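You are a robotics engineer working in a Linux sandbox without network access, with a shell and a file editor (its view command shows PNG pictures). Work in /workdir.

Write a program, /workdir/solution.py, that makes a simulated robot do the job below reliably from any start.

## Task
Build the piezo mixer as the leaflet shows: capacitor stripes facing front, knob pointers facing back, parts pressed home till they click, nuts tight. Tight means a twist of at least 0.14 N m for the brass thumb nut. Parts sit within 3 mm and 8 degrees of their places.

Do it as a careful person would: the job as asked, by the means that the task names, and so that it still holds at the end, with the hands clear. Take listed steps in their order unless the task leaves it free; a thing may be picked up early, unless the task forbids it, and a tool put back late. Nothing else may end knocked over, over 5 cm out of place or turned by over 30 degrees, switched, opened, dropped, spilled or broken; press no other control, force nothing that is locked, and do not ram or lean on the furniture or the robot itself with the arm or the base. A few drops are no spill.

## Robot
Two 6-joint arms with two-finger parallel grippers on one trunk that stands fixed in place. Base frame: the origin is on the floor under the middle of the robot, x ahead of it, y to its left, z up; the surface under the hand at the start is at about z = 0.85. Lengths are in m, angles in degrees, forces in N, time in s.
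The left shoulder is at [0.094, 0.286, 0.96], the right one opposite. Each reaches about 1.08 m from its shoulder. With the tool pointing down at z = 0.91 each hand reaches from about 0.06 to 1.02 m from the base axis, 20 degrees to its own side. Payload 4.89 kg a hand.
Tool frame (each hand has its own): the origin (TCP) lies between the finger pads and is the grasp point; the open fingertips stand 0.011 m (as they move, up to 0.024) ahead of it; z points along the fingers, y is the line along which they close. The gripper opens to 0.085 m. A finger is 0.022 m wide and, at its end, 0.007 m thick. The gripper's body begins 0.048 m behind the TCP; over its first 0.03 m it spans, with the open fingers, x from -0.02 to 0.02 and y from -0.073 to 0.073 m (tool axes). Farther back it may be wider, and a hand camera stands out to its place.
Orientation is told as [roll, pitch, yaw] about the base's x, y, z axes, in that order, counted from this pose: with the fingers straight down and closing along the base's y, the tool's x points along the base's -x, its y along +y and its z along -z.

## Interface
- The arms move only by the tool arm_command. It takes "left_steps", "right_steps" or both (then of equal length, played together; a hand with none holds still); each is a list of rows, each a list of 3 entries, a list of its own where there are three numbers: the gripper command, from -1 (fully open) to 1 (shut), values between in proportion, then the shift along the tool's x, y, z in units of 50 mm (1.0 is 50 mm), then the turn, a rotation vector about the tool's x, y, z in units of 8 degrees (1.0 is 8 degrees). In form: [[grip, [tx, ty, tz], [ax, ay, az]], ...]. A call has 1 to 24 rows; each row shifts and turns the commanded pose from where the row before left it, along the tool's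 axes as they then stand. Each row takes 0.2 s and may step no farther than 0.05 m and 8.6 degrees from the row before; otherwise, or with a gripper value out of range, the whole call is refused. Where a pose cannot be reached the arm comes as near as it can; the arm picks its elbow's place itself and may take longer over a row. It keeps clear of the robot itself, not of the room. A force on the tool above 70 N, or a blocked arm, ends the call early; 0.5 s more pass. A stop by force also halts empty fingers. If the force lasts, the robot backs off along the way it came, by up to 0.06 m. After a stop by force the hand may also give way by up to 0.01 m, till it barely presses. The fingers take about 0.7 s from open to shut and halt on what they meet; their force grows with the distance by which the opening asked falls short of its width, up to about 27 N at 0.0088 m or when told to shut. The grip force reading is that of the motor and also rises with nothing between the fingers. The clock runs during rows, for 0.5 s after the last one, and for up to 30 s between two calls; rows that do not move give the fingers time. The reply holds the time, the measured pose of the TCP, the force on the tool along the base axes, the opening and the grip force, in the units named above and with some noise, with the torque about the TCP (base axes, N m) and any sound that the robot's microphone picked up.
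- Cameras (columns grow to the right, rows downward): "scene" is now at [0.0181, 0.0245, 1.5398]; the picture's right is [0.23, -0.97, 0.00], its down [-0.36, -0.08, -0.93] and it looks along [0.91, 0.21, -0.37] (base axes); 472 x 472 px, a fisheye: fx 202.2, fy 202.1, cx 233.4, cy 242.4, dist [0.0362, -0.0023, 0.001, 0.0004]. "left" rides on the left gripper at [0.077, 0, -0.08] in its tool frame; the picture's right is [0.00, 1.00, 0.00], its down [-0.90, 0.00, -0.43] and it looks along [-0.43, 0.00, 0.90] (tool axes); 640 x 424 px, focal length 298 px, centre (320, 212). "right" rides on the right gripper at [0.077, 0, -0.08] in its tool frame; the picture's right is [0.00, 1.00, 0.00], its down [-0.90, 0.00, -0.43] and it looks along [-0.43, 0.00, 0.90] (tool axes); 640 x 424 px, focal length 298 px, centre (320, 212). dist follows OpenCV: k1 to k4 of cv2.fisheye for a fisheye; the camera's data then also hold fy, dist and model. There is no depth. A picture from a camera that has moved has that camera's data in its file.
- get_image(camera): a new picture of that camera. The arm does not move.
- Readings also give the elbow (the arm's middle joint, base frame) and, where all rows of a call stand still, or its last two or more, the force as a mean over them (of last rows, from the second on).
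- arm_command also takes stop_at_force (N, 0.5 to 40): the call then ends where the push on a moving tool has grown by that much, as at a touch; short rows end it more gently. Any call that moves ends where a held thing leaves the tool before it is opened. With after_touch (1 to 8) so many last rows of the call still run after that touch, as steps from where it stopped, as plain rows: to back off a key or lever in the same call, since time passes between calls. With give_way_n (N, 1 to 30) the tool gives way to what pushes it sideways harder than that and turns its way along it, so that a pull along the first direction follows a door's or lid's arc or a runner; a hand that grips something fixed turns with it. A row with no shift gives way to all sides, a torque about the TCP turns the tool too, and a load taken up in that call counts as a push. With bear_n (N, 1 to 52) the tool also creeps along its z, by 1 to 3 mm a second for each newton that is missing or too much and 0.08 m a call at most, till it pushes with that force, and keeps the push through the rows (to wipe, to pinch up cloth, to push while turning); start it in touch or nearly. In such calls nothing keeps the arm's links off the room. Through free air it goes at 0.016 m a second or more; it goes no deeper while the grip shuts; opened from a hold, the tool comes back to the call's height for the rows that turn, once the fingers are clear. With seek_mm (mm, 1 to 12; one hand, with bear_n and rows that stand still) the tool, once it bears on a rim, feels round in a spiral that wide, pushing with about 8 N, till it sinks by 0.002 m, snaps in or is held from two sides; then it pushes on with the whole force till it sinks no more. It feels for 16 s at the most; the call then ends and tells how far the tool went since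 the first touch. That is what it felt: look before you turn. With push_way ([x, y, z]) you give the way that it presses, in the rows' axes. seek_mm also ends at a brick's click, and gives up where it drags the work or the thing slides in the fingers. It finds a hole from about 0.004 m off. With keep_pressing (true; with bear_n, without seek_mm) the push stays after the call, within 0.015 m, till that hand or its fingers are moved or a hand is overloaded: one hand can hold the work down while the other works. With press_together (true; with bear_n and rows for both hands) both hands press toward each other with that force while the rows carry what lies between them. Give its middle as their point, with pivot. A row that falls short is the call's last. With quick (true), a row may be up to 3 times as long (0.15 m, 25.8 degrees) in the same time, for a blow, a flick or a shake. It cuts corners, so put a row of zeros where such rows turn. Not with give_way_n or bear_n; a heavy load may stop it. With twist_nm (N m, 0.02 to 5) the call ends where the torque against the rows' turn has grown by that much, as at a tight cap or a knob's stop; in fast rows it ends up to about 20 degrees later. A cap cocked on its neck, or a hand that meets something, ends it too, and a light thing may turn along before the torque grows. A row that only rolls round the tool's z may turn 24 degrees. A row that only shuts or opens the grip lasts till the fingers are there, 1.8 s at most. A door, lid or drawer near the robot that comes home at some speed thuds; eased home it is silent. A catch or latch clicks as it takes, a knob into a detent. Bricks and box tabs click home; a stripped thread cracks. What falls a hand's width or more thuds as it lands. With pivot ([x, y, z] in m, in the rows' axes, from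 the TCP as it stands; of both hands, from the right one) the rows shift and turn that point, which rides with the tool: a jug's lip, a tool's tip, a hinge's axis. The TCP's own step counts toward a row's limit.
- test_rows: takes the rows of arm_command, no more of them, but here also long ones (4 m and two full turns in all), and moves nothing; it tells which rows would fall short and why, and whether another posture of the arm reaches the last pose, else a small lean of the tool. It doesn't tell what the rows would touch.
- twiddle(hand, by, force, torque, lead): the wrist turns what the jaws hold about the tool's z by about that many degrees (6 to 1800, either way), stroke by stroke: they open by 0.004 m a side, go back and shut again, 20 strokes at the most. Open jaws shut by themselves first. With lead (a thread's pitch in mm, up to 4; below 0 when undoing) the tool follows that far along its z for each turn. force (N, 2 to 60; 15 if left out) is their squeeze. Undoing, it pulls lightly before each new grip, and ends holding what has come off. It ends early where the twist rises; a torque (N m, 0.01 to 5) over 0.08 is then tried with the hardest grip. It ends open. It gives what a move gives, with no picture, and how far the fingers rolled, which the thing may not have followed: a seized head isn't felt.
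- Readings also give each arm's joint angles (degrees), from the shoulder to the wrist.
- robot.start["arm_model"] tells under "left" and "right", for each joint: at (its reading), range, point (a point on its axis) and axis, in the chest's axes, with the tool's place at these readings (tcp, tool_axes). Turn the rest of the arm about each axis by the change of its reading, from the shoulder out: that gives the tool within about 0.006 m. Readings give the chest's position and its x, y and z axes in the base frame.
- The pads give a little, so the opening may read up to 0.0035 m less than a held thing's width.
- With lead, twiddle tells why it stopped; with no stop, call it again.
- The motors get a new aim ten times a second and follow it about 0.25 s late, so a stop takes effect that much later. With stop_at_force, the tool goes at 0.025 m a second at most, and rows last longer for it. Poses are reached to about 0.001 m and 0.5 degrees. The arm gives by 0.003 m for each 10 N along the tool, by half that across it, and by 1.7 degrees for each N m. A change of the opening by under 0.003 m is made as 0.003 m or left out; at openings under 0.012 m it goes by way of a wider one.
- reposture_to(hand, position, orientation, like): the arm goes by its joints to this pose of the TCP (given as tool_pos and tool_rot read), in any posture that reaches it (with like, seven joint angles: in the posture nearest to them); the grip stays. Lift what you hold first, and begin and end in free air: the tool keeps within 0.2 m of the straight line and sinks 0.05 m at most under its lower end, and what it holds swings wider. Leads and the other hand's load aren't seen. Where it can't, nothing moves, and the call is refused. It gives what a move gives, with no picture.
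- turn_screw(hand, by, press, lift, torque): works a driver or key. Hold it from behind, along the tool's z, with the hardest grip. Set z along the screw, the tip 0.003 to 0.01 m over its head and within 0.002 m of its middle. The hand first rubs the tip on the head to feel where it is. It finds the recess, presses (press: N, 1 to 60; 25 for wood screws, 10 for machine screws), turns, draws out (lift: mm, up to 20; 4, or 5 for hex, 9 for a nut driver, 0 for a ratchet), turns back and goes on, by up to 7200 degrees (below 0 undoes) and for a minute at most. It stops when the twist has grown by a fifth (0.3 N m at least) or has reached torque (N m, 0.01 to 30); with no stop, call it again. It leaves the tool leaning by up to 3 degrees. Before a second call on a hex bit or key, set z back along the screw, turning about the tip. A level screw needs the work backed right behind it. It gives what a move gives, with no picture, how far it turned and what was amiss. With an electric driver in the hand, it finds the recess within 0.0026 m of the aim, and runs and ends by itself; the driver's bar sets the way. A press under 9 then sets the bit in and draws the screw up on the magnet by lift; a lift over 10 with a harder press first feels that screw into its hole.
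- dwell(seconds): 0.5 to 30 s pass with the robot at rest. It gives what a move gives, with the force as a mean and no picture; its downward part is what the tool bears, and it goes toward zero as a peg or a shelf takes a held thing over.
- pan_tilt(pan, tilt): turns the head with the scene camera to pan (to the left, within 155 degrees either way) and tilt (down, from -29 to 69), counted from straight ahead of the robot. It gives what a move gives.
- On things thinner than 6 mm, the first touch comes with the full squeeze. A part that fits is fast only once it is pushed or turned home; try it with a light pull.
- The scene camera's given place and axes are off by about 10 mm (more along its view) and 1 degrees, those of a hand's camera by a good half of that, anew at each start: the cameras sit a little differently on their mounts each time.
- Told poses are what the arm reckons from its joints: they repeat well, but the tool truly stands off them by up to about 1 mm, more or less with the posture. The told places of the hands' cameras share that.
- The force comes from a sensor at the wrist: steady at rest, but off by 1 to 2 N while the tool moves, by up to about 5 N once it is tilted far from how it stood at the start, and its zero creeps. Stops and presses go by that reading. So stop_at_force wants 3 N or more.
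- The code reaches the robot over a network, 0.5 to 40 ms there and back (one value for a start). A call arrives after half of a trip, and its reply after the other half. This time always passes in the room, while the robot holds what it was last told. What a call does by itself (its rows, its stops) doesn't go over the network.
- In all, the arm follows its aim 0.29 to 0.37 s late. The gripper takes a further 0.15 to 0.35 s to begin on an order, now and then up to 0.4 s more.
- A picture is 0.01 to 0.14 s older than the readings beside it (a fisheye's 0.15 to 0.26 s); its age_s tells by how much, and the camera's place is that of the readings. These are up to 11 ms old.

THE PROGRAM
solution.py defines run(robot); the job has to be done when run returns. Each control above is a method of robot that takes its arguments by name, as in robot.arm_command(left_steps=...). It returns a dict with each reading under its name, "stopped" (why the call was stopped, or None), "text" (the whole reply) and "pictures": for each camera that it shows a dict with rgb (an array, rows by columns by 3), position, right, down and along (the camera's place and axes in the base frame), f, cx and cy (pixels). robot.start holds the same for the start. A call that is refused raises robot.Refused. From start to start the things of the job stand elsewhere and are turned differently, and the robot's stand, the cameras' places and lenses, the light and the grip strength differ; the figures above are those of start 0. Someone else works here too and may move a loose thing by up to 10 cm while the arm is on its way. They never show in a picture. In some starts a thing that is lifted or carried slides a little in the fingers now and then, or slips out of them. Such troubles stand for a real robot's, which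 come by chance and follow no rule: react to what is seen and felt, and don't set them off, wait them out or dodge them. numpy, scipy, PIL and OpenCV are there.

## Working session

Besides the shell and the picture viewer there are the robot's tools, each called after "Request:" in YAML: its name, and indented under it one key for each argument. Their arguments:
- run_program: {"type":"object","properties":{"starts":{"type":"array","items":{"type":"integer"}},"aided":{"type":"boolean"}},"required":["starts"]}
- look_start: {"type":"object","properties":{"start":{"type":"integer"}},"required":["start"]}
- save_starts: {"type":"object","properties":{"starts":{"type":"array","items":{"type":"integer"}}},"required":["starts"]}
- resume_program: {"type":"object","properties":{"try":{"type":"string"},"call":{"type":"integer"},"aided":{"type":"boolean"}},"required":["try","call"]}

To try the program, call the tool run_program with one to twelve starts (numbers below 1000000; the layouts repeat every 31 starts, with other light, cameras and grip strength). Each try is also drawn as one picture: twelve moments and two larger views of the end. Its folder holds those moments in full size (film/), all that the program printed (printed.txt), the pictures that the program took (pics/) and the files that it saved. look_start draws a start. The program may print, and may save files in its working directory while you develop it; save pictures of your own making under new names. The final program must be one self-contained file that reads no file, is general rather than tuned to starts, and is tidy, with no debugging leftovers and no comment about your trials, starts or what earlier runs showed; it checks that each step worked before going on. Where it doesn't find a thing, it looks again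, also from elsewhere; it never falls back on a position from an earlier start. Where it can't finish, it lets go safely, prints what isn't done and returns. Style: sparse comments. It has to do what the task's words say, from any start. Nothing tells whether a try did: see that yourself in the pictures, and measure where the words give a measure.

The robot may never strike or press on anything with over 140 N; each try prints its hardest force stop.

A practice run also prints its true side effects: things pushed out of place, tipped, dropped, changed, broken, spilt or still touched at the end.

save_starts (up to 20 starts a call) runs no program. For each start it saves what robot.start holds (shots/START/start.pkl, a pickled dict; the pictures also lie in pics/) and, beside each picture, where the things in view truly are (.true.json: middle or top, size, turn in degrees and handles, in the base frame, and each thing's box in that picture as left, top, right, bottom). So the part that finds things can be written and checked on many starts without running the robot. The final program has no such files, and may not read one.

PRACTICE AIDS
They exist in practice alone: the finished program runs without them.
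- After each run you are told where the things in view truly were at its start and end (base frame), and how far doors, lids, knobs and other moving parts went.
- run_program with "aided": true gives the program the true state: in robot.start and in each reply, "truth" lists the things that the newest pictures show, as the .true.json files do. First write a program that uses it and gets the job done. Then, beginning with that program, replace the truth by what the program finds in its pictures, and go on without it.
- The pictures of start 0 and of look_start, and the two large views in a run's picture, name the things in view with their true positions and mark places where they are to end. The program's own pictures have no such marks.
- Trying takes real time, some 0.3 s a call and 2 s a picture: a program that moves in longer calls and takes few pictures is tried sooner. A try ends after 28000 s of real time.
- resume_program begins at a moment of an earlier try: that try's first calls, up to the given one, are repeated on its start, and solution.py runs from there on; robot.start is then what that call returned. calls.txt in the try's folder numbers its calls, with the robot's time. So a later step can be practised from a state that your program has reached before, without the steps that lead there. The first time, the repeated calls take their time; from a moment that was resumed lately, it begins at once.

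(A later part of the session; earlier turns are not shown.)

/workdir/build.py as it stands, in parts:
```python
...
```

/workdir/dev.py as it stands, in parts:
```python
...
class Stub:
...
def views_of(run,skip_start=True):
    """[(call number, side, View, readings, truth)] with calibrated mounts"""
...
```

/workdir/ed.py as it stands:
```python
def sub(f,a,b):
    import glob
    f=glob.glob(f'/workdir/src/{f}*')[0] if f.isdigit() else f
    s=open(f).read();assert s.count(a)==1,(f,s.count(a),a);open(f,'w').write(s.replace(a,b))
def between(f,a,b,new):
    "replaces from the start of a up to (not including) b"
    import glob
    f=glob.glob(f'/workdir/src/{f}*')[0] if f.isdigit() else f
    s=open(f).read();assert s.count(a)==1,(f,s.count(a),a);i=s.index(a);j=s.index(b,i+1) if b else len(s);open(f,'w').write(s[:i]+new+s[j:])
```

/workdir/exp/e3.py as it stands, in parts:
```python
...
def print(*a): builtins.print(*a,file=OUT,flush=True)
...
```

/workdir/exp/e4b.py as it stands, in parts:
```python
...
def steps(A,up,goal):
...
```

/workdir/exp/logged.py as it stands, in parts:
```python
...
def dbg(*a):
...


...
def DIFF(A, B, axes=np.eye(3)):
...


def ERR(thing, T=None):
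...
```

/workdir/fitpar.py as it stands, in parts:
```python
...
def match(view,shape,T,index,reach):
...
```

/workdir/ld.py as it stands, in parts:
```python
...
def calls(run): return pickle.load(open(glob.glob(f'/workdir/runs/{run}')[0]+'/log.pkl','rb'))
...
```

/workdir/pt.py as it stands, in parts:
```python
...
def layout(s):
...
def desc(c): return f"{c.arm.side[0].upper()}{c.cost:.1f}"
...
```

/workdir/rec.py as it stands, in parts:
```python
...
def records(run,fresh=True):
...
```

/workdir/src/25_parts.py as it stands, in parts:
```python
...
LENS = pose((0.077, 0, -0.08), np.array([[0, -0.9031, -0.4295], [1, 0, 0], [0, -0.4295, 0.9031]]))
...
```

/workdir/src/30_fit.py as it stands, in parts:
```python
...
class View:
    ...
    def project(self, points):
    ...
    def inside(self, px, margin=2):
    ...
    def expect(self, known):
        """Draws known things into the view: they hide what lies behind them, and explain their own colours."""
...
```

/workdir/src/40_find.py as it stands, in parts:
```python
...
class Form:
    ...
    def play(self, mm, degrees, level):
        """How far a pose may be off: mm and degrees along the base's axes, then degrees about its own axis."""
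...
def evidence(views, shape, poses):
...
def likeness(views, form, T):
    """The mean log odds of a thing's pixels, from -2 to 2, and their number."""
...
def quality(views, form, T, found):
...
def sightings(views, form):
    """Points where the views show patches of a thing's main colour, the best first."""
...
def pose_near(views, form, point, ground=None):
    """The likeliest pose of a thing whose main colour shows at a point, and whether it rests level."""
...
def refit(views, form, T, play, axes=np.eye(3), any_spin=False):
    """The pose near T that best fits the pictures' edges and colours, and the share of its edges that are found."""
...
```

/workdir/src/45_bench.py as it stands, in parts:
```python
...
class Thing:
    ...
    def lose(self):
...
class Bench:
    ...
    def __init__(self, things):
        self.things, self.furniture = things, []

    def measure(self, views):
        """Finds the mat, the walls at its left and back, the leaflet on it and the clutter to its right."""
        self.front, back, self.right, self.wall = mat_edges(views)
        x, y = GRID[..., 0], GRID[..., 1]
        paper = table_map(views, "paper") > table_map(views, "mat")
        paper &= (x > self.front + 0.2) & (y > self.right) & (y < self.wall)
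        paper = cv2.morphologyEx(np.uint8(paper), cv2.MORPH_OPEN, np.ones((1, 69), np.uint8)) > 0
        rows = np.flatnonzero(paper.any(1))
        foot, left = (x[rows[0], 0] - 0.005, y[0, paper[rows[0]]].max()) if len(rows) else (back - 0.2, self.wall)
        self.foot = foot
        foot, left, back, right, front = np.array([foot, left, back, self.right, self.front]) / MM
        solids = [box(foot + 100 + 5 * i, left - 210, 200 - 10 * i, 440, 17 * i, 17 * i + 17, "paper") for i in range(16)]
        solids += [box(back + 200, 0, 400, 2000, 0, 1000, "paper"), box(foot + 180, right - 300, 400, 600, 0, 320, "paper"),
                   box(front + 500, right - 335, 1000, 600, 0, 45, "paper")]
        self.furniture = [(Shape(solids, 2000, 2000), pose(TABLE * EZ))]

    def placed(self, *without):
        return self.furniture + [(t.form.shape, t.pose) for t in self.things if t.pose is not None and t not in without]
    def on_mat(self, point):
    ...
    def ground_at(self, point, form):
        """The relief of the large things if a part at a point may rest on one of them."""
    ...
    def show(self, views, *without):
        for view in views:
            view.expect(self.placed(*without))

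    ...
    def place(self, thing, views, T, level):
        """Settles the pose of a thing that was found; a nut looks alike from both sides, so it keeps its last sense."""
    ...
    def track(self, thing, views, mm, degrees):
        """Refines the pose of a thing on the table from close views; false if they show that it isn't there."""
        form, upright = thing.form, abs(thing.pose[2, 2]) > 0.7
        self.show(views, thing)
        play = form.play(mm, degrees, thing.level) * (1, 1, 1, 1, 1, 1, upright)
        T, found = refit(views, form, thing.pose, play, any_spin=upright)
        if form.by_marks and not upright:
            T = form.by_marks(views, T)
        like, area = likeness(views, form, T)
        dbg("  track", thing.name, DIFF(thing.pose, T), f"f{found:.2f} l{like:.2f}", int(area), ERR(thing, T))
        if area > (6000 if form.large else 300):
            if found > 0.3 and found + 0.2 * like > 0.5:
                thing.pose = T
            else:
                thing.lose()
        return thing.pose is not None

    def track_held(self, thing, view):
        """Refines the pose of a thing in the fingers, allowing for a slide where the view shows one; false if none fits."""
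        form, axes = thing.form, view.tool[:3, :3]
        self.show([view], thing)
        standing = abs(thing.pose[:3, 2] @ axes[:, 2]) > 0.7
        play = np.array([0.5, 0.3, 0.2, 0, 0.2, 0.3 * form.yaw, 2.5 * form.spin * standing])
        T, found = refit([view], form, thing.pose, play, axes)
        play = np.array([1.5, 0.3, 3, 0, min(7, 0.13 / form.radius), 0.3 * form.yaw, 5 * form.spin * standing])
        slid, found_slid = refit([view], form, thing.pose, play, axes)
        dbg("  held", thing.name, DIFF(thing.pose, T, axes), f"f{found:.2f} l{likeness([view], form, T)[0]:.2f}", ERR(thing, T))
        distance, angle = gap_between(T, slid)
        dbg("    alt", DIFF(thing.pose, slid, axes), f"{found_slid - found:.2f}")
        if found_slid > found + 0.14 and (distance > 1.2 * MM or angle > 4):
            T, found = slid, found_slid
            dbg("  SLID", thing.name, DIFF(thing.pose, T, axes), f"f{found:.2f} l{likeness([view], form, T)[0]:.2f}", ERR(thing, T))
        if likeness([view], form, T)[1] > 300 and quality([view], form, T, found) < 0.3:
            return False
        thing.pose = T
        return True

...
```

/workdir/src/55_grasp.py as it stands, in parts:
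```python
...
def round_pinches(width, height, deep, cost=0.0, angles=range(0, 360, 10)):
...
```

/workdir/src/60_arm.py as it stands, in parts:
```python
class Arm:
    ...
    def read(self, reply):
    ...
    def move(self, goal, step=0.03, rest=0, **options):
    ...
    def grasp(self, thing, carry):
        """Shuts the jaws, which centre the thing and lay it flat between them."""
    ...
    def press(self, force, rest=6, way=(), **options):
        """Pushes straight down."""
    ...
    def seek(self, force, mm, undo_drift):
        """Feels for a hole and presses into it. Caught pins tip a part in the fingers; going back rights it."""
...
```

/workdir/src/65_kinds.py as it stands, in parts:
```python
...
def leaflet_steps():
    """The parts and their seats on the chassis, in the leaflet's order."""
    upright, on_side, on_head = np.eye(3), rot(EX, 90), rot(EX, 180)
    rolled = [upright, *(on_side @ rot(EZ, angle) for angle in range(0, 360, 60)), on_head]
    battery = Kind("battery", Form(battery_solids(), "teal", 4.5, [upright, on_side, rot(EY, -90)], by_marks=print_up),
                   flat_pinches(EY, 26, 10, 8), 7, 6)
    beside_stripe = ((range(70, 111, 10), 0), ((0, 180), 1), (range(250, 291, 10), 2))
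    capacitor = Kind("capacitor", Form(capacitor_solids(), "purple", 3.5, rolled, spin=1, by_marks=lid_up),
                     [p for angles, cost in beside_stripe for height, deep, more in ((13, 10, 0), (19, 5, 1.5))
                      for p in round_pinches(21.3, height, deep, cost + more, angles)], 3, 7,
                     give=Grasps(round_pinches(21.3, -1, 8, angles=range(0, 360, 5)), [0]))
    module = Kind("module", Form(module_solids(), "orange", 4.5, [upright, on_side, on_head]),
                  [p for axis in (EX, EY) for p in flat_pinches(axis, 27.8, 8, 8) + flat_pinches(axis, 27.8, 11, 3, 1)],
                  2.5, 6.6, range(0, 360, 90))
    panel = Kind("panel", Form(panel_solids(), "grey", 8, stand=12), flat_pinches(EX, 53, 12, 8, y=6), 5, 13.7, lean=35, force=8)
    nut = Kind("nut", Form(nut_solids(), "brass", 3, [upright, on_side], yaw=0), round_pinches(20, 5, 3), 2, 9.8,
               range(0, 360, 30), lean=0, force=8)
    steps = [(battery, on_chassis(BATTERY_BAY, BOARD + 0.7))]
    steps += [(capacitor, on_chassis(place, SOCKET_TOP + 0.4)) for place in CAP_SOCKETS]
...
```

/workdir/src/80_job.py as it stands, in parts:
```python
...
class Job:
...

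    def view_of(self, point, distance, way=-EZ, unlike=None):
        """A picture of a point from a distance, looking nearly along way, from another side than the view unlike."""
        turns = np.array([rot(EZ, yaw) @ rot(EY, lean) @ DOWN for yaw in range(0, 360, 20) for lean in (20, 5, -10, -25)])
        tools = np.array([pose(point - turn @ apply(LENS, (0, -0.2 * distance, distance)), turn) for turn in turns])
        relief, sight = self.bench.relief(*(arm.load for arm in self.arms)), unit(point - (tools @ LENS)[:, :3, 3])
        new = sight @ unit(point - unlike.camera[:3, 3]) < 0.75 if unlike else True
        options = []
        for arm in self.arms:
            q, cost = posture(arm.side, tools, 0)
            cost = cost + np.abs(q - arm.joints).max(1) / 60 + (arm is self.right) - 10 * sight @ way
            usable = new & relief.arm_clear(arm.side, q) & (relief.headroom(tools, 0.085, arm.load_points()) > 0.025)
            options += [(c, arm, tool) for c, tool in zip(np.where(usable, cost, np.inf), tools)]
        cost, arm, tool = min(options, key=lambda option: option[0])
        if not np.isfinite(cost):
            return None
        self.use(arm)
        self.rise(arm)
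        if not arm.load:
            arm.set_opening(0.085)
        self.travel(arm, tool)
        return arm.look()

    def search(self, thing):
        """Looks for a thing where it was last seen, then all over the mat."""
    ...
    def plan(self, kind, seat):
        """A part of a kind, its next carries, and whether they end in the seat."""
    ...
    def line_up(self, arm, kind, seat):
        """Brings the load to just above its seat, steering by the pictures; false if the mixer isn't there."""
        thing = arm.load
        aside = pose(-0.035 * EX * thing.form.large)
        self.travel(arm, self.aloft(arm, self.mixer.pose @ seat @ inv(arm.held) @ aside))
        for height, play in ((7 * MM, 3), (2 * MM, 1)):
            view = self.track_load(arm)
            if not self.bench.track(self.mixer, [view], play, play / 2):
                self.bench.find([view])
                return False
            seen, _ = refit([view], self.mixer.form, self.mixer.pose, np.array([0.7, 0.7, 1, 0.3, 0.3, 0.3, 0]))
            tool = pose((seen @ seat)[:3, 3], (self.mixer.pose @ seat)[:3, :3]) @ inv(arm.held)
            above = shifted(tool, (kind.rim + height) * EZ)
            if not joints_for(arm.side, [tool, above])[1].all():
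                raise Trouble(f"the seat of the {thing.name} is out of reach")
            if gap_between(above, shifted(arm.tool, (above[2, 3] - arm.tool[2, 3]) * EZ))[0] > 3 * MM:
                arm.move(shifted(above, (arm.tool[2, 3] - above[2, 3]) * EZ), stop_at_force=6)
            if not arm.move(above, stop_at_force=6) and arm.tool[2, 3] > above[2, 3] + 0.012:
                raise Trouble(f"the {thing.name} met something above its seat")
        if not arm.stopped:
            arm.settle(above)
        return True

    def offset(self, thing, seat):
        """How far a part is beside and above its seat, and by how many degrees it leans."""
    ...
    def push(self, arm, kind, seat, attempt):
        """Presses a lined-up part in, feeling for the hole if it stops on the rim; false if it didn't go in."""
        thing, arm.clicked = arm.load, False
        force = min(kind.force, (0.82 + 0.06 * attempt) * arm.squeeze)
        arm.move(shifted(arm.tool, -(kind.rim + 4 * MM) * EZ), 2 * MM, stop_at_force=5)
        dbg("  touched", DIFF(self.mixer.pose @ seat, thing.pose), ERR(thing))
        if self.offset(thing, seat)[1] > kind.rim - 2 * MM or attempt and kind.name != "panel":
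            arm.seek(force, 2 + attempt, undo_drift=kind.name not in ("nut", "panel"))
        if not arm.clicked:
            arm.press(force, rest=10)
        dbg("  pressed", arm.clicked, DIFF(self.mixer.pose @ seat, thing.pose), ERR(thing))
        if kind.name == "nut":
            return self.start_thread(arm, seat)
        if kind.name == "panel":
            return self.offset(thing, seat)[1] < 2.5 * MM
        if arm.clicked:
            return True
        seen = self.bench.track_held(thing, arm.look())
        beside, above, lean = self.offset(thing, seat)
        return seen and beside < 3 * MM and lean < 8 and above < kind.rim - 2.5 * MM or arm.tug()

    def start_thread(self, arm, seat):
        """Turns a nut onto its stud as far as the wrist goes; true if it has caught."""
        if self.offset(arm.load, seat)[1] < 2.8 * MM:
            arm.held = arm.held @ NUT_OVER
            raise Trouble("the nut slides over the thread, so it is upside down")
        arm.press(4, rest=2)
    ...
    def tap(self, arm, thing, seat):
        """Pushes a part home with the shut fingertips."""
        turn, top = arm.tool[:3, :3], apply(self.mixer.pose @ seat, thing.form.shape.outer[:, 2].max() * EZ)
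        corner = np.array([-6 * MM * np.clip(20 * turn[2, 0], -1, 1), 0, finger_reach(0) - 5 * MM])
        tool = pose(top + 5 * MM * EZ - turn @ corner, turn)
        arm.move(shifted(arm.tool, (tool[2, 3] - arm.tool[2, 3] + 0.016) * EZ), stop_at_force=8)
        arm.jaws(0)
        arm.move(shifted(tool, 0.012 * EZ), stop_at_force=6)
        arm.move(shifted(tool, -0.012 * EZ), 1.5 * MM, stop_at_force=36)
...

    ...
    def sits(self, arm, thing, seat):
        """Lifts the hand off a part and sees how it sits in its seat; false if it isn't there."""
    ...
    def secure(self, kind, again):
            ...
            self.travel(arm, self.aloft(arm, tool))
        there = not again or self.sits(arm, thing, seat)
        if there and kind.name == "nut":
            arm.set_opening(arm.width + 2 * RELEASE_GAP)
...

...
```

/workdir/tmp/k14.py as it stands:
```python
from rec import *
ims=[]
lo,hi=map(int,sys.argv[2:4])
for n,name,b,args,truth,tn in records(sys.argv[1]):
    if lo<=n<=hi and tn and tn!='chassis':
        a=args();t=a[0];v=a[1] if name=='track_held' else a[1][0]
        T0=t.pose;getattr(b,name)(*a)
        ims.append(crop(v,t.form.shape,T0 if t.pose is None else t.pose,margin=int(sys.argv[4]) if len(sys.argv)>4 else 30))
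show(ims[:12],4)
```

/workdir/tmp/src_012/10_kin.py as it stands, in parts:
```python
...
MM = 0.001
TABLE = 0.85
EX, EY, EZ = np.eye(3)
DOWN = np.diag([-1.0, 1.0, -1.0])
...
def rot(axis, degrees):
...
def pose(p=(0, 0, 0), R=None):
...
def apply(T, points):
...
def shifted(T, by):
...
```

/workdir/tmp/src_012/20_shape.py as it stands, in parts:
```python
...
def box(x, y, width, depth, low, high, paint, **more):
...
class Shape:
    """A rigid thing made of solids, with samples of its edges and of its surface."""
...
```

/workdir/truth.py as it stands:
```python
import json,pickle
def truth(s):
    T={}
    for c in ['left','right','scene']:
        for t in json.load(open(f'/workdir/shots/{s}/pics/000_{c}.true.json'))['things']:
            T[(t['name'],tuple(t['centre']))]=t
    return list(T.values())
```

View /workdir/tmp/a.png

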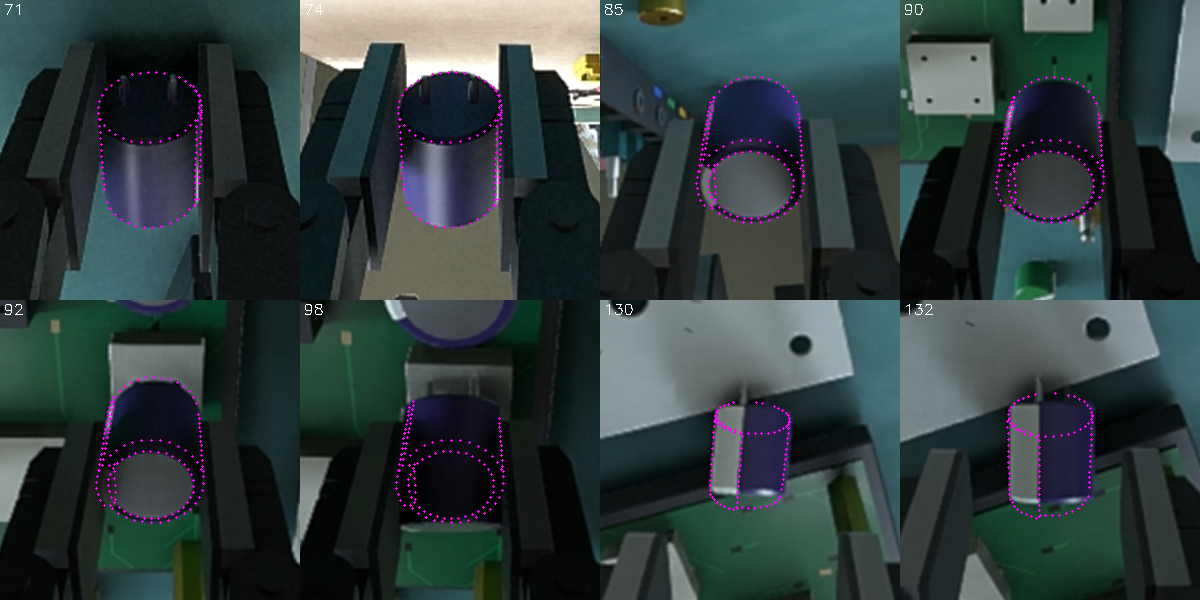

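```bash
cd /workdir && cat > tmp/q3.py <<'E'
import glob,re,numpy as np,sys
kind=sys.argv[1]
for f in sorted(glob.glob(f'/workdir/runs/{sys.argv[2]}_*/out.txt')):
    for s in open(f).read().split('===== ')[1:]:
        if kind not in s.split('\n')[0]: continue
        t=0;cE=None;g=''
        for l in s.splitlines():
            m=re.match(r'#(\d+) t([\d.]+)',l)
            if m: n=m[1];dt=float(m[2])-t;t=float(m[2])
            if l.startswith('plan'): g=re.findall(r'array\(\[(.*?)\]',l)[-1].split(',')[2].strip()
            m=re.match(r'  track chassis .* E\[(.*)\] tilt .* yaw ([-\d.]+)',l)
            if m: cE=np.array(m[1].split(),float);cy=float(m[2])
            m=re.match(r'  touched \[(.*?)\] E\[(.*)\] tilt \d+/(\d+) yaw ([-\d.]+)',l)
            if m:
                d=np.array(m[1].split(),float);e=np.array(m[2].split(),float)
                o=f"{f.split('/')[-2][9:]:>2} #{n:>3} g{g} h{d[2]:.1f} d{np.hypot(*d[:2]):.1f} off{np.hypot(*(d[:2]-e[:2]+cE[:2])):.1f} yaw{d[5]-float(m[4])+cy:5.1f} t{m[3]}"
            m=re.search(r'seek_mm.* g([\d.]+) .*touch: \[(.*?)\](.*)',l)
            if m:
                w=np.array(m[2].split(','),float)*1000;o+=f" | G{float(m[1]):.0f} sk {dt:.0f}s drift{np.hypot(*w[:2]):.1f} dz{w[2]:.1f} {'snap' if 'heard' in l else m[3][:25]}"
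            m=re.match(r'  pressed (\w+) \[(.*?)\].*tilt \d+/(\d+)',l)
            if m: print(o,'|',m[1],m[2].split()[2],'t'+m[3])
E
python tmp/q3.py capacitor 019; python tmp/q3.py module 019;  python tmp/q3.py battery 019
```

```text
 0 # 57 g29.3 h7.5 d0.3 off0.9 yaw -2.0 t0 | G27 sk 4s drift0.4 dz-8.2 snap | True -1.2 t1
 0 # 92 g38. h7.0 d1.0 off1.1 yaw  5.0 t2 | G27 sk 6s drift0.6 dz-16.1 snap | True -9.6 t0
14 #108 g38.3 h6.0 d0.7 off1.0 yaw  1.0 t1 | G24 sk 17s drift0.8 dz-9.6 snap | True -3.7 t1
14 #130 g29.3 h5.7 d0.6 off0.1 yaw  0.1 t0 | G25 sk 5s drift0.6 dz-5.6 snap | True -0.4 t0
15 # 50 g27.3 h6.7 d0.4 off0.8 yaw  0.9 t0 | G27 sk 7s drift0.7 dz-6.9 snap | True -1. t0
15 # 72 g29.3 h6.4 d0.9 off0.4 yaw  0.9 t0 | G27 sk 15s drift0.6 dz-8.9 snap | True -2.7 t1
16 # 70 g27.3 h5.9 d0.5 off0.2 yaw -0.0 t0 | G22 sk 7s drift2.7 dz-5.4 snap | True 0.3 t4
16 # 93 g28.8 h7.1 d0.7 off0.4 yaw  1.0 t2 | G22 sk 16s drift0.6 dz-6.3 snap | True -0. t1
18 # 56 g27.3 h5.5 d0.1 off0.5 yaw  1.0 t1 | G42 sk 17s drift0.4 dz-2.7  | True -0.7 t0
18 # 79 g29.3 h5.4 d0.7 off0.7 yaw  0.0 t0 | G42 sk 17s drift0.2 dz-2.6  | True -1. t0
19 # 57 g28.1 h5.8 d0.2 off0.2 yaw  0.9 t0 | G41 sk 17s drift0.1 dz-4.1  | True -0.1 t0
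19 # 94 g38.3 h9.3 d1.3 off0.2 yaw  7.0 t2 | G41 sk 14s drift9.0 dz-11.2  stopped in row 6 (right  | False -2.1 t36
19 #199 g38.3 h7.5 d0.3 off1.3 yaw  0.0 t1 | G41 sk 7s drift0.8 dz-12.4 snap | True -4.7 t0
 2 # 76 g29.3 h7.6 d0.4 off0.9 yaw -4.0 t1 | G28 sk 17s drift0.4 dz-3.5  | True -2.4 t0
 2 #113 g38.3 h8.9 d0.2 off0.5 yaw  3.0 t1 | G28 sk 6s drift0.0 dz-11.5 snap | True -2.8 t0
20 # 58 g28.1 h6.3 d0.7 off0.8 yaw -0.9 t0 | G41 sk 6s drift0.6 dz-5.7 snap | True 0.2 t0
20 # 99 g36.5 h7.5 d1.9 off0.6 yaw  0.0 t0 | G41 sk 5s drift0.9 dz-6.1 snap | True 1.4 t1
21 # 51 g27.3 h5.7 d0.5 off0.9 yaw -0.1 t0 | G43 sk 5s drift0.4 dz-5.5 snap | True -0.2 t0
21 # 73 g29.3 h7.7 d0.7 off1.1 yaw -3.0 t1 | G44 sk 6s drift1.0 dz-8.0 snap | True -0.3 t1
22 # 52 g27.3 h6.5 d0.2 off0.5 yaw -1.0 t0 | G37 sk 8s drift0.6 dz-5.7 snap | True -0.3 t0
22 # 74 g29.3 h7.5 d0.3 off0.4 yaw  2.0 t1 | G37 sk 18s drift0.8 dz-6.6 snap | True -0.2 t1
 5 # 73 g27.3 h6.5 d0.5 off1.3 yaw  0.9 t0 | G26 sk 13s drift0.8 dz-2.2  stopped in row 6 (left h | True -1.3 t1
 5 # 94 g29.3 h7.6 d0.2 off0.9 yaw  1.0 t1 | G26 sk 18s drift0.2 dz-2.9  | True -2.8 t1
 0 #113 g26.4 h5.6 d0.1 off0.7 yaw  0.0 t0 | G27 sk 17s drift0.2 dz-2.0  | True -0.1 t0
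14 #152 g28.8 h8.3 d0.7 off0.4 yaw  1.0 t0 | G25 sk 4s drift0.5 dz-7.7 snap | True 0.6 t0
15 # 93 g26.4 h6.3 d0.5 off0.6 yaw  1.0 t1 | G26 sk 6s drift1.2 dz-5.6 snap | True 0.6 t0
16 #129 g26.4 h8.1 d0.4 off0.4 yaw -0.1 t0 | G21 sk 4s drift0.2 dz-6.4 snap | True 0.6 t0
18 #103 g26.4 h7.2 d0.5 off0.5 yaw  0.0 t0 | G41 sk 6s drift1.4 dz-3.3  stopped in row 6 (right  | True 1.2 t2
19 #221 g27.3 h5.7 d0.1 off1.2 yaw  0.0 t0 | G41 sk 17s drift0.1 dz-1.8  | True 0. t0
 2 #134 g26.4 h5.7 d0.8 off0.9 yaw  0.1 t0 | G28 sk 17s drift0.2 dz-1.7  | True 0. t0
20 #121 g26.4 h8.6 d0.9 off0.3 yaw -1.0 t1 | G41 sk 6s drift1.6 dz-3.6  stopped in row 6 (left h | True 1.6 t3
21 # 93 g27.3 h6.4 d0.3 off1.3 yaw -0.0 t0 | G44 sk 14s drift2.5 dz-4.7 snap | True 1.5 t2
22 # 96 g27.3 h7.1 d0.5 off0.6 yaw  0.1 t1 | G37 sk 7s drift0.9 dz-5.6 snap | True 0.2 t0
 5 #115 g26.4 h7.0 d0.4 off0.9 yaw  0.0 t1 | G26 sk 17s drift0.2 dz-0.6  | True 0.2 t0
 0 # 30 g31. h6.3 d1.3 off1.8 yaw  0.0 t0 | G27 sk 7s drift2.2 dz-7.6 snap | True -1.3 t0
14 # 30 g31. h5.4 d0.9 off1.9 yaw  0.0 t1 | G25 sk 5s drift0.4 dz-5.8 snap | True -0.6 t0
15 # 28 g31. h6.6 d0.3 off0.6 yaw -1.0 t0 | G26 sk 5s drift1.0 dz-8.1 snap | True -1.7 t0
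16 # 45 g31. h7.5 d1.1 off1.9 yaw -0.9 t0 | G22 sk 18s drift3.4 dz-2.2  | True -1. t1
18 # 36 g33.3 h6.7 d1.9 off1.6 yaw  0.0 t0 | G41 sk 6s drift0.7 dz-5.7 snap | True -0.9 t0
19 # 29 g31. h7.7 d0.3 off0.2 yaw -0.0 t0 | G41 sk 7s drift1.8 dz-6.4 snap | True -0.5 t0
 2 # 47 g31.9 h7.2 d0.5 off1.3 yaw  1.0 t0 | G28 sk 9s drift1.2 dz-7.4 snap | True -0.4 t0
20 # 30 g31.9 h7.6 d1.8 off1.9 yaw  0.0 t0 | G41 sk 7s drift3.0 dz-5.6 snap | True 0. t1
21 # 29 g33. h7.3 d1.0 off0.6 yaw -0.1 t0 | G44 sk 6s drift0.6 dz-6.1 snap | True -0.7 t0
22 # 30 g33. h6.9 d0.9 off2.2 yaw -0.1 t0 | G36 sk 8s drift1.8 dz-6.2 snap | True -0.8 t0
 5 # 45 g31. h6.4 d1.2 off1.7 yaw -0.0 t0 | G26 sk 6s drift0.2 dz-6.0 snap | True -0.9 t0
```

```bash
cd /workdir && export OMP_NUM_THREADS=1 PYTHONPATH=/workdir:$PYTHONPATH && grep "found capac" runs/019_start14/out.txt; W=165 bash sh.sh 019_start14 "===== capac" 22 | grep -v "^ alt"; grep "^#48 " runs/019_start14/out.txt;  W=165 bash sh.sh 019_start22 "===== green" 10 | grep -v "^ alt"; python tmp/k14.py 019_start14 35 70 40; cp tmp/a.png tmp/b.png;  python tmp/k14.py 019_start22 208 226 60; python -c "
import cv2,numpy as np
a,b=cv2.imread('tmp/b.png'),cv2.imread('tmp/a.png');w=max(a.shape[1],b.shape[1])
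cv2.imwrite('tmp/a.png',np.concatenate([np.pad(x,((0,0),(0,w-x.shape[1]),(0,0))) for x in (a,b)]))"
```

```text
found capacitor [767.7 469.  872.9] [-0.  0. 10.] True 0.83 E[-1.3  1.  -0.1] tilt 0/0 yaw -3.6
found capacitor [766.2 317.5 860.7] [-3.   9.5 -0. ] True 0.82 E[-0.8  0.5 -0.3] tilt 90/90 yaw 87.4
found capacitor [768.4 319.4 867.3] [-5.3  6.8 -5.1] False 1.24 E[1.4 2.4 6.3] tilt 121/90 yaw -77.7
found capacitor [767.  316.8 860.7] [-5.6  8.3 -0.5] False 1.45 E[ 0.  -0.2 -0.3] tilt 93/90 yaw -88.8
found capacitor [489.2 -40.4 860.8] [-5.7  8.2  0. ] True 1.86 E[-0.8  0.6 -0.2] tilt 90/90 yaw 89.7
found capacitor [489.9 -40.9 860.8] [-4.6  8.9 -0. ] True 1.41 E[-0.1  0.1 -0.2] tilt 90/90 yaw 89.1
===== cap cpu 86
 end f0.54 pins -0.40
 end f0.45 pins -0.28
found cap [768.4 319.4 867.3] [-5.3 6.8 -5.1] False 1.24 E[1.4 2.4 6.3] tilt 121/90 yaw -77.7
plan cap True [('left', (7.2), ([-16.5, 16.5, -5.3, 7.1, -7.1, 0 ])), ('right', (9.8), ([2.3, -6.2, 37.1, -1.2, 3.2, -9.4]))]
 track cap [-1.5 -3.7 -0.7 1.9 4.1 -7.6] f0.58 l1.49 1320 E[-0.6 -0.2 6 ] tilt 117/90 yaw -86.9
 track cap [1.5 1.1 0.1 -0.2 0.1 1.4] f0.55 l1.60 1936 E[0.9 0.7 6.2] tilt 117/90 yaw -85.4
TROUBLE the fingers didn't close on the cap as expected
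#49 t106.2 {L: 1, sf: 10} p[0.7633, 0.3198, 0.9082] F[-0.3, 1.2, 0.8] w0.0 g20.1 the held thing left the tool
 end f0.59 pins -0.33
 end f0.61 pins 1.08
found cap [767 316.8 860.7] [-5.6 8.3 -0.5] False 1.45 E[0 -0.2 -0.3] tilt 93/90 yaw -88.8
plan cap False [('left', (4.7), ([-16.9, 7.9, 7.7, 6.9, -7.2, 0.7]))]
 track cap [-0.2 -0.4 0.5 0 0.9 -1.5] f0.76 l1.70 1154 E[-0.2 -0.3 0.4] tilt 92/90 yaw 89.7
 track cap [0.7 0.2 0.1 -0.1 1.1 -0.1] f0.71 l1.75 2191 E[0.5 -0.1 0.7] tilt 91/90 yaw 89.6
#67 t141.8 {L: 12, sf: 4} p[0.4969, -0.0332, 0.878] F[0.7, -0.5, 1.2] w32.0 g25.4 STOP@8
 end f0.80 pins 1.46
 end f0.80 pins -1.40
found cap [489.2 -40.4 860.8] [-5.7 8.2 0 ] True 1.86 E[-0.8 0.6 -0.2] tilt 90/90 yaw 89.7
 end f0.56 pins -0.95
 end f0.64 pins 1.04
found cap [489.9 -40.9 860.8] [-4.6 8.9 0 ] True 1.41 E[-0.1 0.1 -0.2] tilt 90/90 yaw 89.1
#48 t105.2 r2.1  {'left_steps': 1} p[0.77, 0.32, 0.8976] F[-0.7, 1.6, 5.6] w0.0 g14.9
===== green card cpu 83
plan green card False [('left', (2.2), ([-19 , 0 , 15.7, 10 , 0 , 0 ]))]
 track green card [-0.4 -0.7 0 0 0 0.5] f0.74 l1.77 3156 E[0.3 -0.9 -0.2] tilt 90/90 yaw -0.1
 track green card [-0.1 0 0 0 0 0 ] f0.76 l1.68 5923 E[0.2 -0.9 -0.2] tilt 90/90 yaw -0.1
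#216 t384.1 {L: 4, sf: 6} p[0.668, 0.3756, 0.8795] F[-0.5, 0.6, 0.6] w49.1 g0.1 STOP@4
TROUBLE the fingers didn't get round the green card
found green card [667 369.9 855.8] [-10 0 0] True 1.44 E[0 -1.1 -0.2] tilt 90/90 yaw -0.1
plan green card False [('left', (2.1), ([-19 , 0 , 15.7, 10 , 0 , 0 ]))]
 track green card [0.3 0.2 0 0 0 0.1] f0.73 l1.79 3216 E[0.3 -0.8 -0.2] tilt 90/90 yaw -0.0
 track green card [-0.1 -0.3 0 0 0 -0.1] f0.76 l1.67 5896 E[0.2 -1.1 -0.2] tilt 90/90 yaw -0.1
```

View /workdir/tmp/a.png

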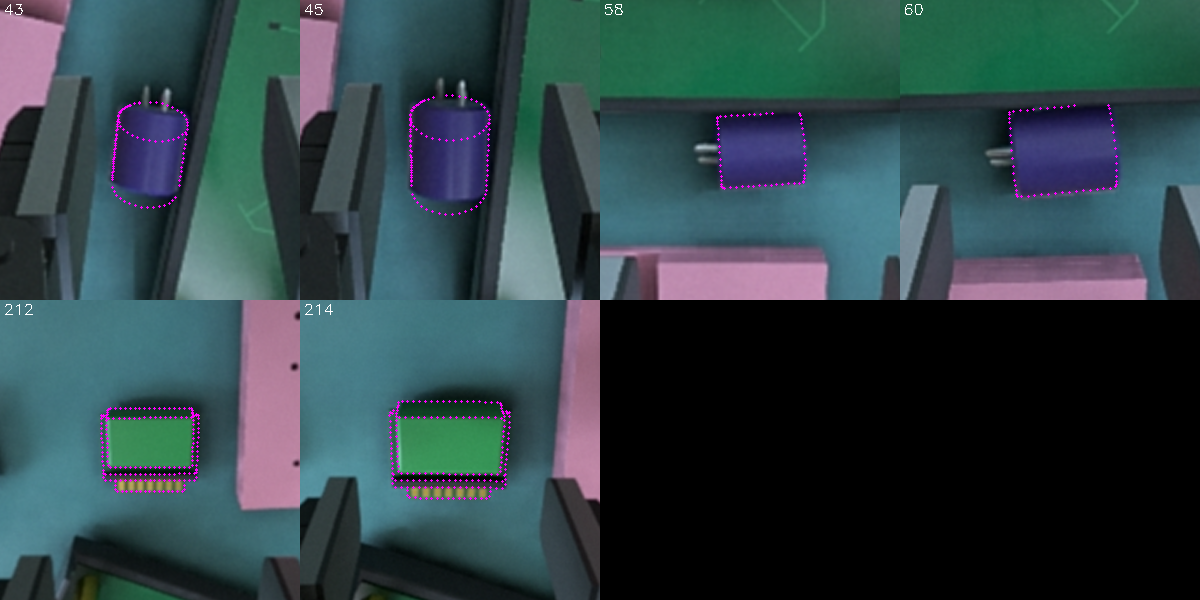

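```bash
cd /workdir && export OMP_NUM_THREADS=1 PYTHONPATH=/workdir:$PYTHONPATH && cat > tmp/e1.py <<'E'
from ed import *
sub('45','''        self.things, self.furniture = things, []
''','''        self.things, self.furniture, self.backdrop = things, [], []
''')
sub('45','''        self.furniture = [(Shape(solids, 2000, 2000), pose(TABLE * EZ))]
''','''        self.furniture = [(Shape(solids, 2000, 2000), pose(TABLE * EZ))]
        self.backdrop = [(Shape([box(700, 204, 1400, 400, 0, 600, "paper")], 2000, 2000), pose((0, self.wall, TABLE)))]
''')
sub('45','view.expect(self.placed(*without))','view.expect(self.backdrop + self.placed(*without))')
between('45','        if area > (6000 if form.large else 300):','    def track_held','''        if area < (6000 if form.large else 300):
            return True
        if found < 0.3 or found + 0.2 * like < 0.5:
            thing.lose()
            return False
        thing.pose = T
        if found + 0.2 * like < 0.75 and thing.name not in ("chassis", "rack"):
            self.second_guess(thing, views, found + 0.2 * like)
        return True

    def second_guess(self, thing, views, fit):
        """Takes a wholly new pose for a thing if there is one that fits much better."""
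        form, other = thing.form, copy.copy(thing)
        other.lose()
        self.place(other, views, *pose_near(views, form, thing.middle, self.ground_at(thing.middle, form)))
        T, found = refit(views, form, other.pose, form.play(1, 2, other.level))
        dbg("  guess", thing.name, DIFF(thing.pose, T), f"{fit:.2f} {quality(views, form, T, found):.2f}", ERR(thing, T))
        if quality(views, form, T, found) > fit + 0.15:
            thing.pose, thing.level = T, other.level

''')
between('80','    def view_of(self','        relief, sight =','''    def view_of(self, point, distance, way=-EZ, unlike=None):
        """A picture of a point from about a distance, looking nearly along way, from another side than the view unlike."""
        turns = [rot(EZ, yaw) @ rot(EY, lean) @ DOWN for yaw in range(0, 360, 20) for lean in (35, 20, 5, -10, -25)]
        aims = {(0, -0.2, 1): 0, (0, -0.3, 1.4): 3, (-0.45, -0.3, 1.1): 4, (0.45, -0.3, 1.1): 4}
        tools = np.array([pose(point - turn @ apply(LENS, distance * np.array(aim)), turn) for aim in aims for turn in turns])
''')
sub('80','''            cost = cost + np.abs(q - arm.joints).max(1) / 60 + (arm is self.right) - 10 * sight @ way
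''','''            cost += np.abs(q - arm.joints).max(1) / 60 + (arm is self.right) - 10 * sight @ way
            cost += np.repeat(list(aims.values()), len(turns))
''')
sub('80','''        for height, play in ((7 * MM, 3), (2 * MM, 1)):
''','''        for height, play in ((2 * MM, 3),) if thing.form.large else ((7 * MM, 3), (2 * MM, 1)):
''')
between('80','        if self.offset(thing, seat)[1] > kind.rim - 2 * MM or attempt','        if arm.clicked:\n            return True','''        if kind.name == "panel":
            for _ in range(2):
                if self.offset(thing, seat)[1] > 2.5 * MM:
                    arm.press(force, seek_mm=3)
            return self.offset(thing, seat)[1] < 2.5 * MM
        if self.offset(thing, seat)[1] > kind.rim - 2 * MM or attempt:
            arm.seek(12 if kind.name == "capacitor" else force, 2 + attempt, undo_drift=kind.name != "nut")
        if not arm.clicked:
            arm.press(force, rest=10)
        dbg("  pressed", arm.clicked, DIFF(self.mixer.pose @ seat, thing.pose), ERR(thing))
        if kind.name == "nut":
            return self.start_thread(arm, seat)
''')
sub('80','''        there = not again or self.sits(arm, thing, seat)
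''','''        there = not again and (arm.clicked or kind.name in ("nut", "panel")) or self.sits(arm, thing, seat)
''')
sub('65','((13, 10, 0), (19, 5, 1.5))','((13, 10, 0), (16, 6, 1), (19, 5, 2.5))')
sub('65','round_pinches(21.3, -1, 8,','round_pinches(21.3, -4, 8,')
E
python tmp/e1.py && cat evall.sh mkb.py && grep -n "backdrop" src/* | wc -l
```

```text
export OMP_NUM_THREADS=1 OPENBLAS_NUM_THREADS=1; (python ev.py 0 1 2 3 4 5 > tmp/o1 2>&1 & python ev.py 6 7 8 9 10 11 > tmp/o2 2>&1; wait); cat tmp/o1 tmp/o2 | sed 's/| s front.*rack yaw |/rack/'
"cache the bench after the survey: mkb.py run..."
from dev import *
from ev import compare
for run in sys.argv[1:]:
    job=Job(Stub(calls(run)[0][2]));B=job.bench;V=[v for _,_,v,_,_ in views_of(run)][:6]
    B.measure(V);B.find(V);s=int(run.split('start')[1])%31
    print(s,*compare(B.things,all_truth(run)),sep=' | ',flush=True)
    pickle.dump(([(t.pose,t.level) for t in B.things],{k:v for k,v in vars(B).items() if k!='things'}),open(f'/workdir/tmp/bench{s}.pkl','wb'))
3
```

```bash
cd /workdir && export OMP_NUM_THREADS=1 PYTHONPATH=/workdir:$PYTHONPATH && cat > tmp/e1.py <<'E'
from ed import *
sub('80','''        arm.move(shifted(arm.tool, (tool[2, 3] - arm.tool[2, 3] + 0.016) * EZ), stop_at_force=8)
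''','')
E
python tmp/e1.py; sed -i 's/\[:6\]$/[:6]/' mkb.py; (python mkb.py 019_start{2,5,14,0,15,16} > tmp/o1 2>&1 & python mkb.py 019_start{17,18,19,20,21,22} > tmp/o2 2>&1; wait); cat tmp/o1 tmp/o2 | cut -c1-300
```

```text
2
5
14
0
15
16 | nut d[-5. -3. -0.] tilt 0/0 yaw 0 | nut d[-4. -3. -0.] tilt 0/0 yaw 0 | yellow knob d[-4. -3. -0.] tilt 0/0 yaw 2 | blue knob d[-4. -3. -0.] tilt 0/0 yaw 4 | black knob d[-5. -4. -0.] tilt 0/0 yaw -5
17 | battery d[-11.  15.  -1.] tilt 0/0 yaw 87
18
19
20 | rack d[-1.  2. -0.] tilt 0/0 yaw 1
21 | capacitor d[-0. -1.  2.] tilt 4/0 yaw 5
22
```

```bash
cd /workdir && export OMP_NUM_THREADS=1 PYTHONPATH=/workdir:$PYTHONPATH && cat > tmp/k15.py <<'E'
from rec import *
import dev
run='019_start17'
job=Job(Stub(calls(run)[0][2]));B=job.bench;V=[v for _,_,v,_,_ in views_of(run,False) if not(_==0 and 0)][:8]
V=[v for n,s,v,_,_ in views_of(run,False) if n<14 and not(n==0 and s=='right')]
B.measure(V);print(B.wall,len(V));B.show(V)
f=B.things[2].form
T=pose((0.788,0.563,TABLE),rot(EZ,181));T=shifted(T,-T[:3,:3]@f.middle*(1,1,0))
T,fd=refit(V,f,T,f.play(3,3,True));print(fd,likeness(V,f,T),[v.evidence(f.shape,T) for v in V])
for p in sightings(V,f):
    if B.on_mat(p) and np.linalg.norm(p-T[:3,3])<.05:
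        sh=[v for v in V if v.inside(v.project(p), -20 - 800 * f.radius)]
        A,l=pose_near(sh,f,p);print(p,A[:3,3],A[:3,0],likeness(sh,f,A),refit(sh,f,A,f.play(1,1,True))[1],[v.evidence(f.shape,A) for v in V])
E
python tmp/k15.py
```

```text
0.5950000000000011 7
0.5712119180147124 (np.float32(-0.17485003), np.float32(2440.8677)) [(array([-209.], dtype=float32), array([393.63], dtype=float32)), (array([0.07], dtype=float32), array([6.66], dtype=float32)), (array([0.], dtype=float32), array([0.], dtype=float32)), (array([0.], dtype=float32), array([0.], dtype=float32)), (array([-68.46], dtype=float32), array([130.72], dtype=float32)), (array([26.68], dtype=float32), array([1371.89], dtype=float32)), (array([-179.57], dtype=float32), array([537.97], dtype=float32))]
[0.78 0.57 0.86] [0.79 0.57 0.85] [ 1. -0.  0.] (np.float32(1.2554133), np.float32(2407.1228)) 0.657284380783432 [(array([345.96], dtype=float32), array([399.57], dtype=float32)), (array([-3.85], dtype=float32), array([6.77], dtype=float32)), (array([0.], dtype=float32), array([0.], dtype=float32)), (array([0.], dtype=float32), array([0.], dtype=float32)), (array([82.77], dtype=float32), array([144.94], dtype=float32)), (array([1997.84], dtype=float32), array([1364.9], dtype=float32)), (array([624.32], dtype=float32), array([490.94], dtype=float32))]
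```

```bash
cd /workdir && export OMP_NUM_THREADS=1 PYTHONPATH=/workdir:$PYTHONPATH && cat > tmp/k15.py <<'E'
from rec import *
import dev
run='019_start17'
job=Job(Stub(calls(run)[0][2]));B=job.bench
V=[v for n,s,v,_,_ in views_of(run)][:6]
B.measure(V);print(B.wall,len(V));B.show(V)
f=B.things[2].form
for p in sightings(V,f):
    if B.on_mat(p) and np.linalg.norm(p-(0.788,0.563,TABLE))<.05:
        sh=[v for v in V if v.inside(v.project(p), -20 - 800 * f.radius)]
        for k in range(8):
            A,l=pose_near(sh,f,p);print(p,A[:3,3]*1000,A[:3,0],A[2,:3],np.array(likeness(sh,f,A)),round(refit(sh,f,A,f.play(1,1,True))[1],2))
E
python tmp/k15.py
```

```text
0.5950000000000011 6
[0.78 0.57 0.86] [776.99 575.8  849.9 ] [0.04 1.   0.  ] [ 0. -0.  1.] [   1.21 2258.55] 0.39
[0.78 0.57 0.86] [776.67 575.72 849.9 ] [0.03 1.   0.  ] [ 0. -0.  1.] [   1.21 2265.13] 0.39
[0.78 0.57 0.86] [776.71 575.75 849.9 ] [0.04 1.   0.  ] [ 0. -0.  1.] [   1.21 2264.06] 0.39
[0.78 0.57 0.86] [776.7  575.75 849.9 ] [0.03 1.   0.  ] [ 0. -0.  1.] [   1.21 2265.23] 0.39
[0.78 0.57 0.86] [777.   575.81 849.9 ] [0.04 1.   0.  ] [ 0. -0.  1.] [   1.21 2260.29] 0.4
[0.78 0.57 0.86] [776.97 575.8  849.9 ] [0.04 1.   0.  ] [ 0. -0.  1.] [   1.21 2260.48] 0.39
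[0.78 0.57 0.86] [777.   575.81 849.9 ] [0.05 1.   0.  ] [ 0. -0.  1.] [   1.2  2258.35] 0.39
[0.78 0.57 0.86] [776.99 575.86 849.9 ] [0.05 1.   0.  ] [ 0. -0.  1.] [   1.21 2257.44] 0.39
```

```bash
cd /workdir && export OMP_NUM_THREADS=1 PYTHONPATH=/workdir:$PYTHONPATH && sed -i 's/0, 600, "paper")\], 2000, 2000), pose((0, self.wall/0, 600, "white")], 2000, 2000), pose((0, self.wall/' src/45_bench.py && python tmp/k15.py | tail -3; cat > tmp/k16.py <<'E'
from rec import *
import dev
dev.VERBOSE=True
for n,name,b,args,truth,tn in records('019_start17'):
    if name=='track' and n<27:
        b.backdrop=[(Shape([box(700, 204, 1400, 400, 0, 600, "white")], 2000, 2000), pose((0, b.wall, TABLE)))]
        a=args();t=a[0];print(n,b.track(*a),t.pose is not None and (t.middle*1000,t.pose[:3,0]))
E
python tmp/k16.py
```

```text
[0.78 0.57 0.86] [785.35 566.34 849.9 ] [ 1. -0.  0.] [0. 0. 1.] [   1.32 2011.87] 0.63
[0.78 0.57 0.86] [785.39 566.71 849.9 ] [1.   0.01 0.  ] [0. 0. 1.] [   1.36 1999.34] 0.62
[0.78 0.57 0.86] [785.31 566.49 849.9 ] [ 1. -0.  0.] [0. 0. 1.] [   1.33 2007.03] 0.62
  track battery  f0.37 l0.42 2524 
15 False False
  track battery  f0.48 l0.40 4755 
  guess battery  0.56 1.14 
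17 True (array([788.21, 562.78, 858.4 ]), array([1.  , 0.01, 0.  ]))
  track battery  f0.48 l0.54 2555 
  guess battery  0.59 1.18 
24 True (array([788.81, 562.67, 858.4 ]), array([1.  , 0.02, 0.  ]))
  track battery  f0.47 l0.32 4842 
  guess battery  0.53 1.16 
26 True (array([788.14, 562.65, 858.4 ]), array([1., 0., 0.]))
```

```bash
cd /workdir && export OMP_NUM_THREADS=1 PYTHONPATH=/workdir:$PYTHONPATH && cat > tmp/k17.py <<'E'
from pt import *
for s in (0,2,14,19,20):
    job=layout(s);kind,seat=job.steps[1]
    caps=[t for t in job.bench.things if t.form is kind.form]
    ly=[t for t in caps if t.pose[2,2]<.5]
    for t in caps:
        if t not in ly: job.bench.things.remove(t)
    for i in range(3):
        thing,route,final=job.plan(kind,job.steps[2][1])
        print(s,final,[(desc(c),(c.grasp[:3,3]/MM).round(1)) for c in route])
        if final: break
        thing.pose=route[0].end
job=layout(17)
job.use=job.rise=lambda a:None
job.travel=lambda a,t:print(a.side,t[:3,3],t[:3,2])
for a in job.arms: a.look=lambda a=a:'v'
for p in ((0.788,0.563,0.859),(0.788,0.585,0.859),(0.95,0.58,0.859),(1.0,0.3,0.859),(0.95,-0.15,0.859)):
    t=time.time();print(p,job.view_of(np.array(p),0.17),round(time.time()-t,1))
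E
python tmp/k17.py
```

```text
0 True [('L0.7', array([16. ,  2.8, -4. ])), ('R9.4', array([-3.3,  0. , 38. ]))]
2 True [('L1.7', array([19. ,  5.1, -4. ])), ('R6.4', array([ 0. , -0. , 34.3]))]
14 False [('L4.5', array([-18. ,   6.1,   8.6]))]
14 True [('R0.3', array([-10.5,  12.5,  -4. ])), ('L5.9', array([ 0. , -0. , 34.3]))]
19 True [('L0.3', array([15.7,  4.2, -4. ])), ('R6.6', array([ 0. , -0. , 34.3]))]
20 True [('L0.3', array([16.1,  4.3, -4. ])), ('R12.3', array([-2.3, -6.2, 37.1]))]
left [0.83 0.49 0.91] [-0.29  0.5  -0.82]
(0.788, 0.563, 0.859) v 0.1
left [0.83 0.52 0.91] [-0.29  0.5  -0.82]
(0.788, 0.585, 0.859) v 0.0
left [0.94 0.5  0.91] [ 0.1   0.56 -0.82]
(0.95, 0.58, 0.859) v 0.0
left [0.95 0.26 0.93] [ 0.26  0.22 -0.94]
(1.0, 0.3, 0.859) v 0.0
right [ 0.9  -0.11  0.93] [ 0.26 -0.22 -0.94]
(0.95, -0.15, 0.859) v 0.0
```

```bash
cd /workdir && export OMP_NUM_THREADS=1 PYTHONPATH=/workdir:$PYTHONPATH && python build.py debug && python -m pyflakes solution.py 2>&1 | head
```

```text
2230 lines
python3.13: No module named pyflakes
```

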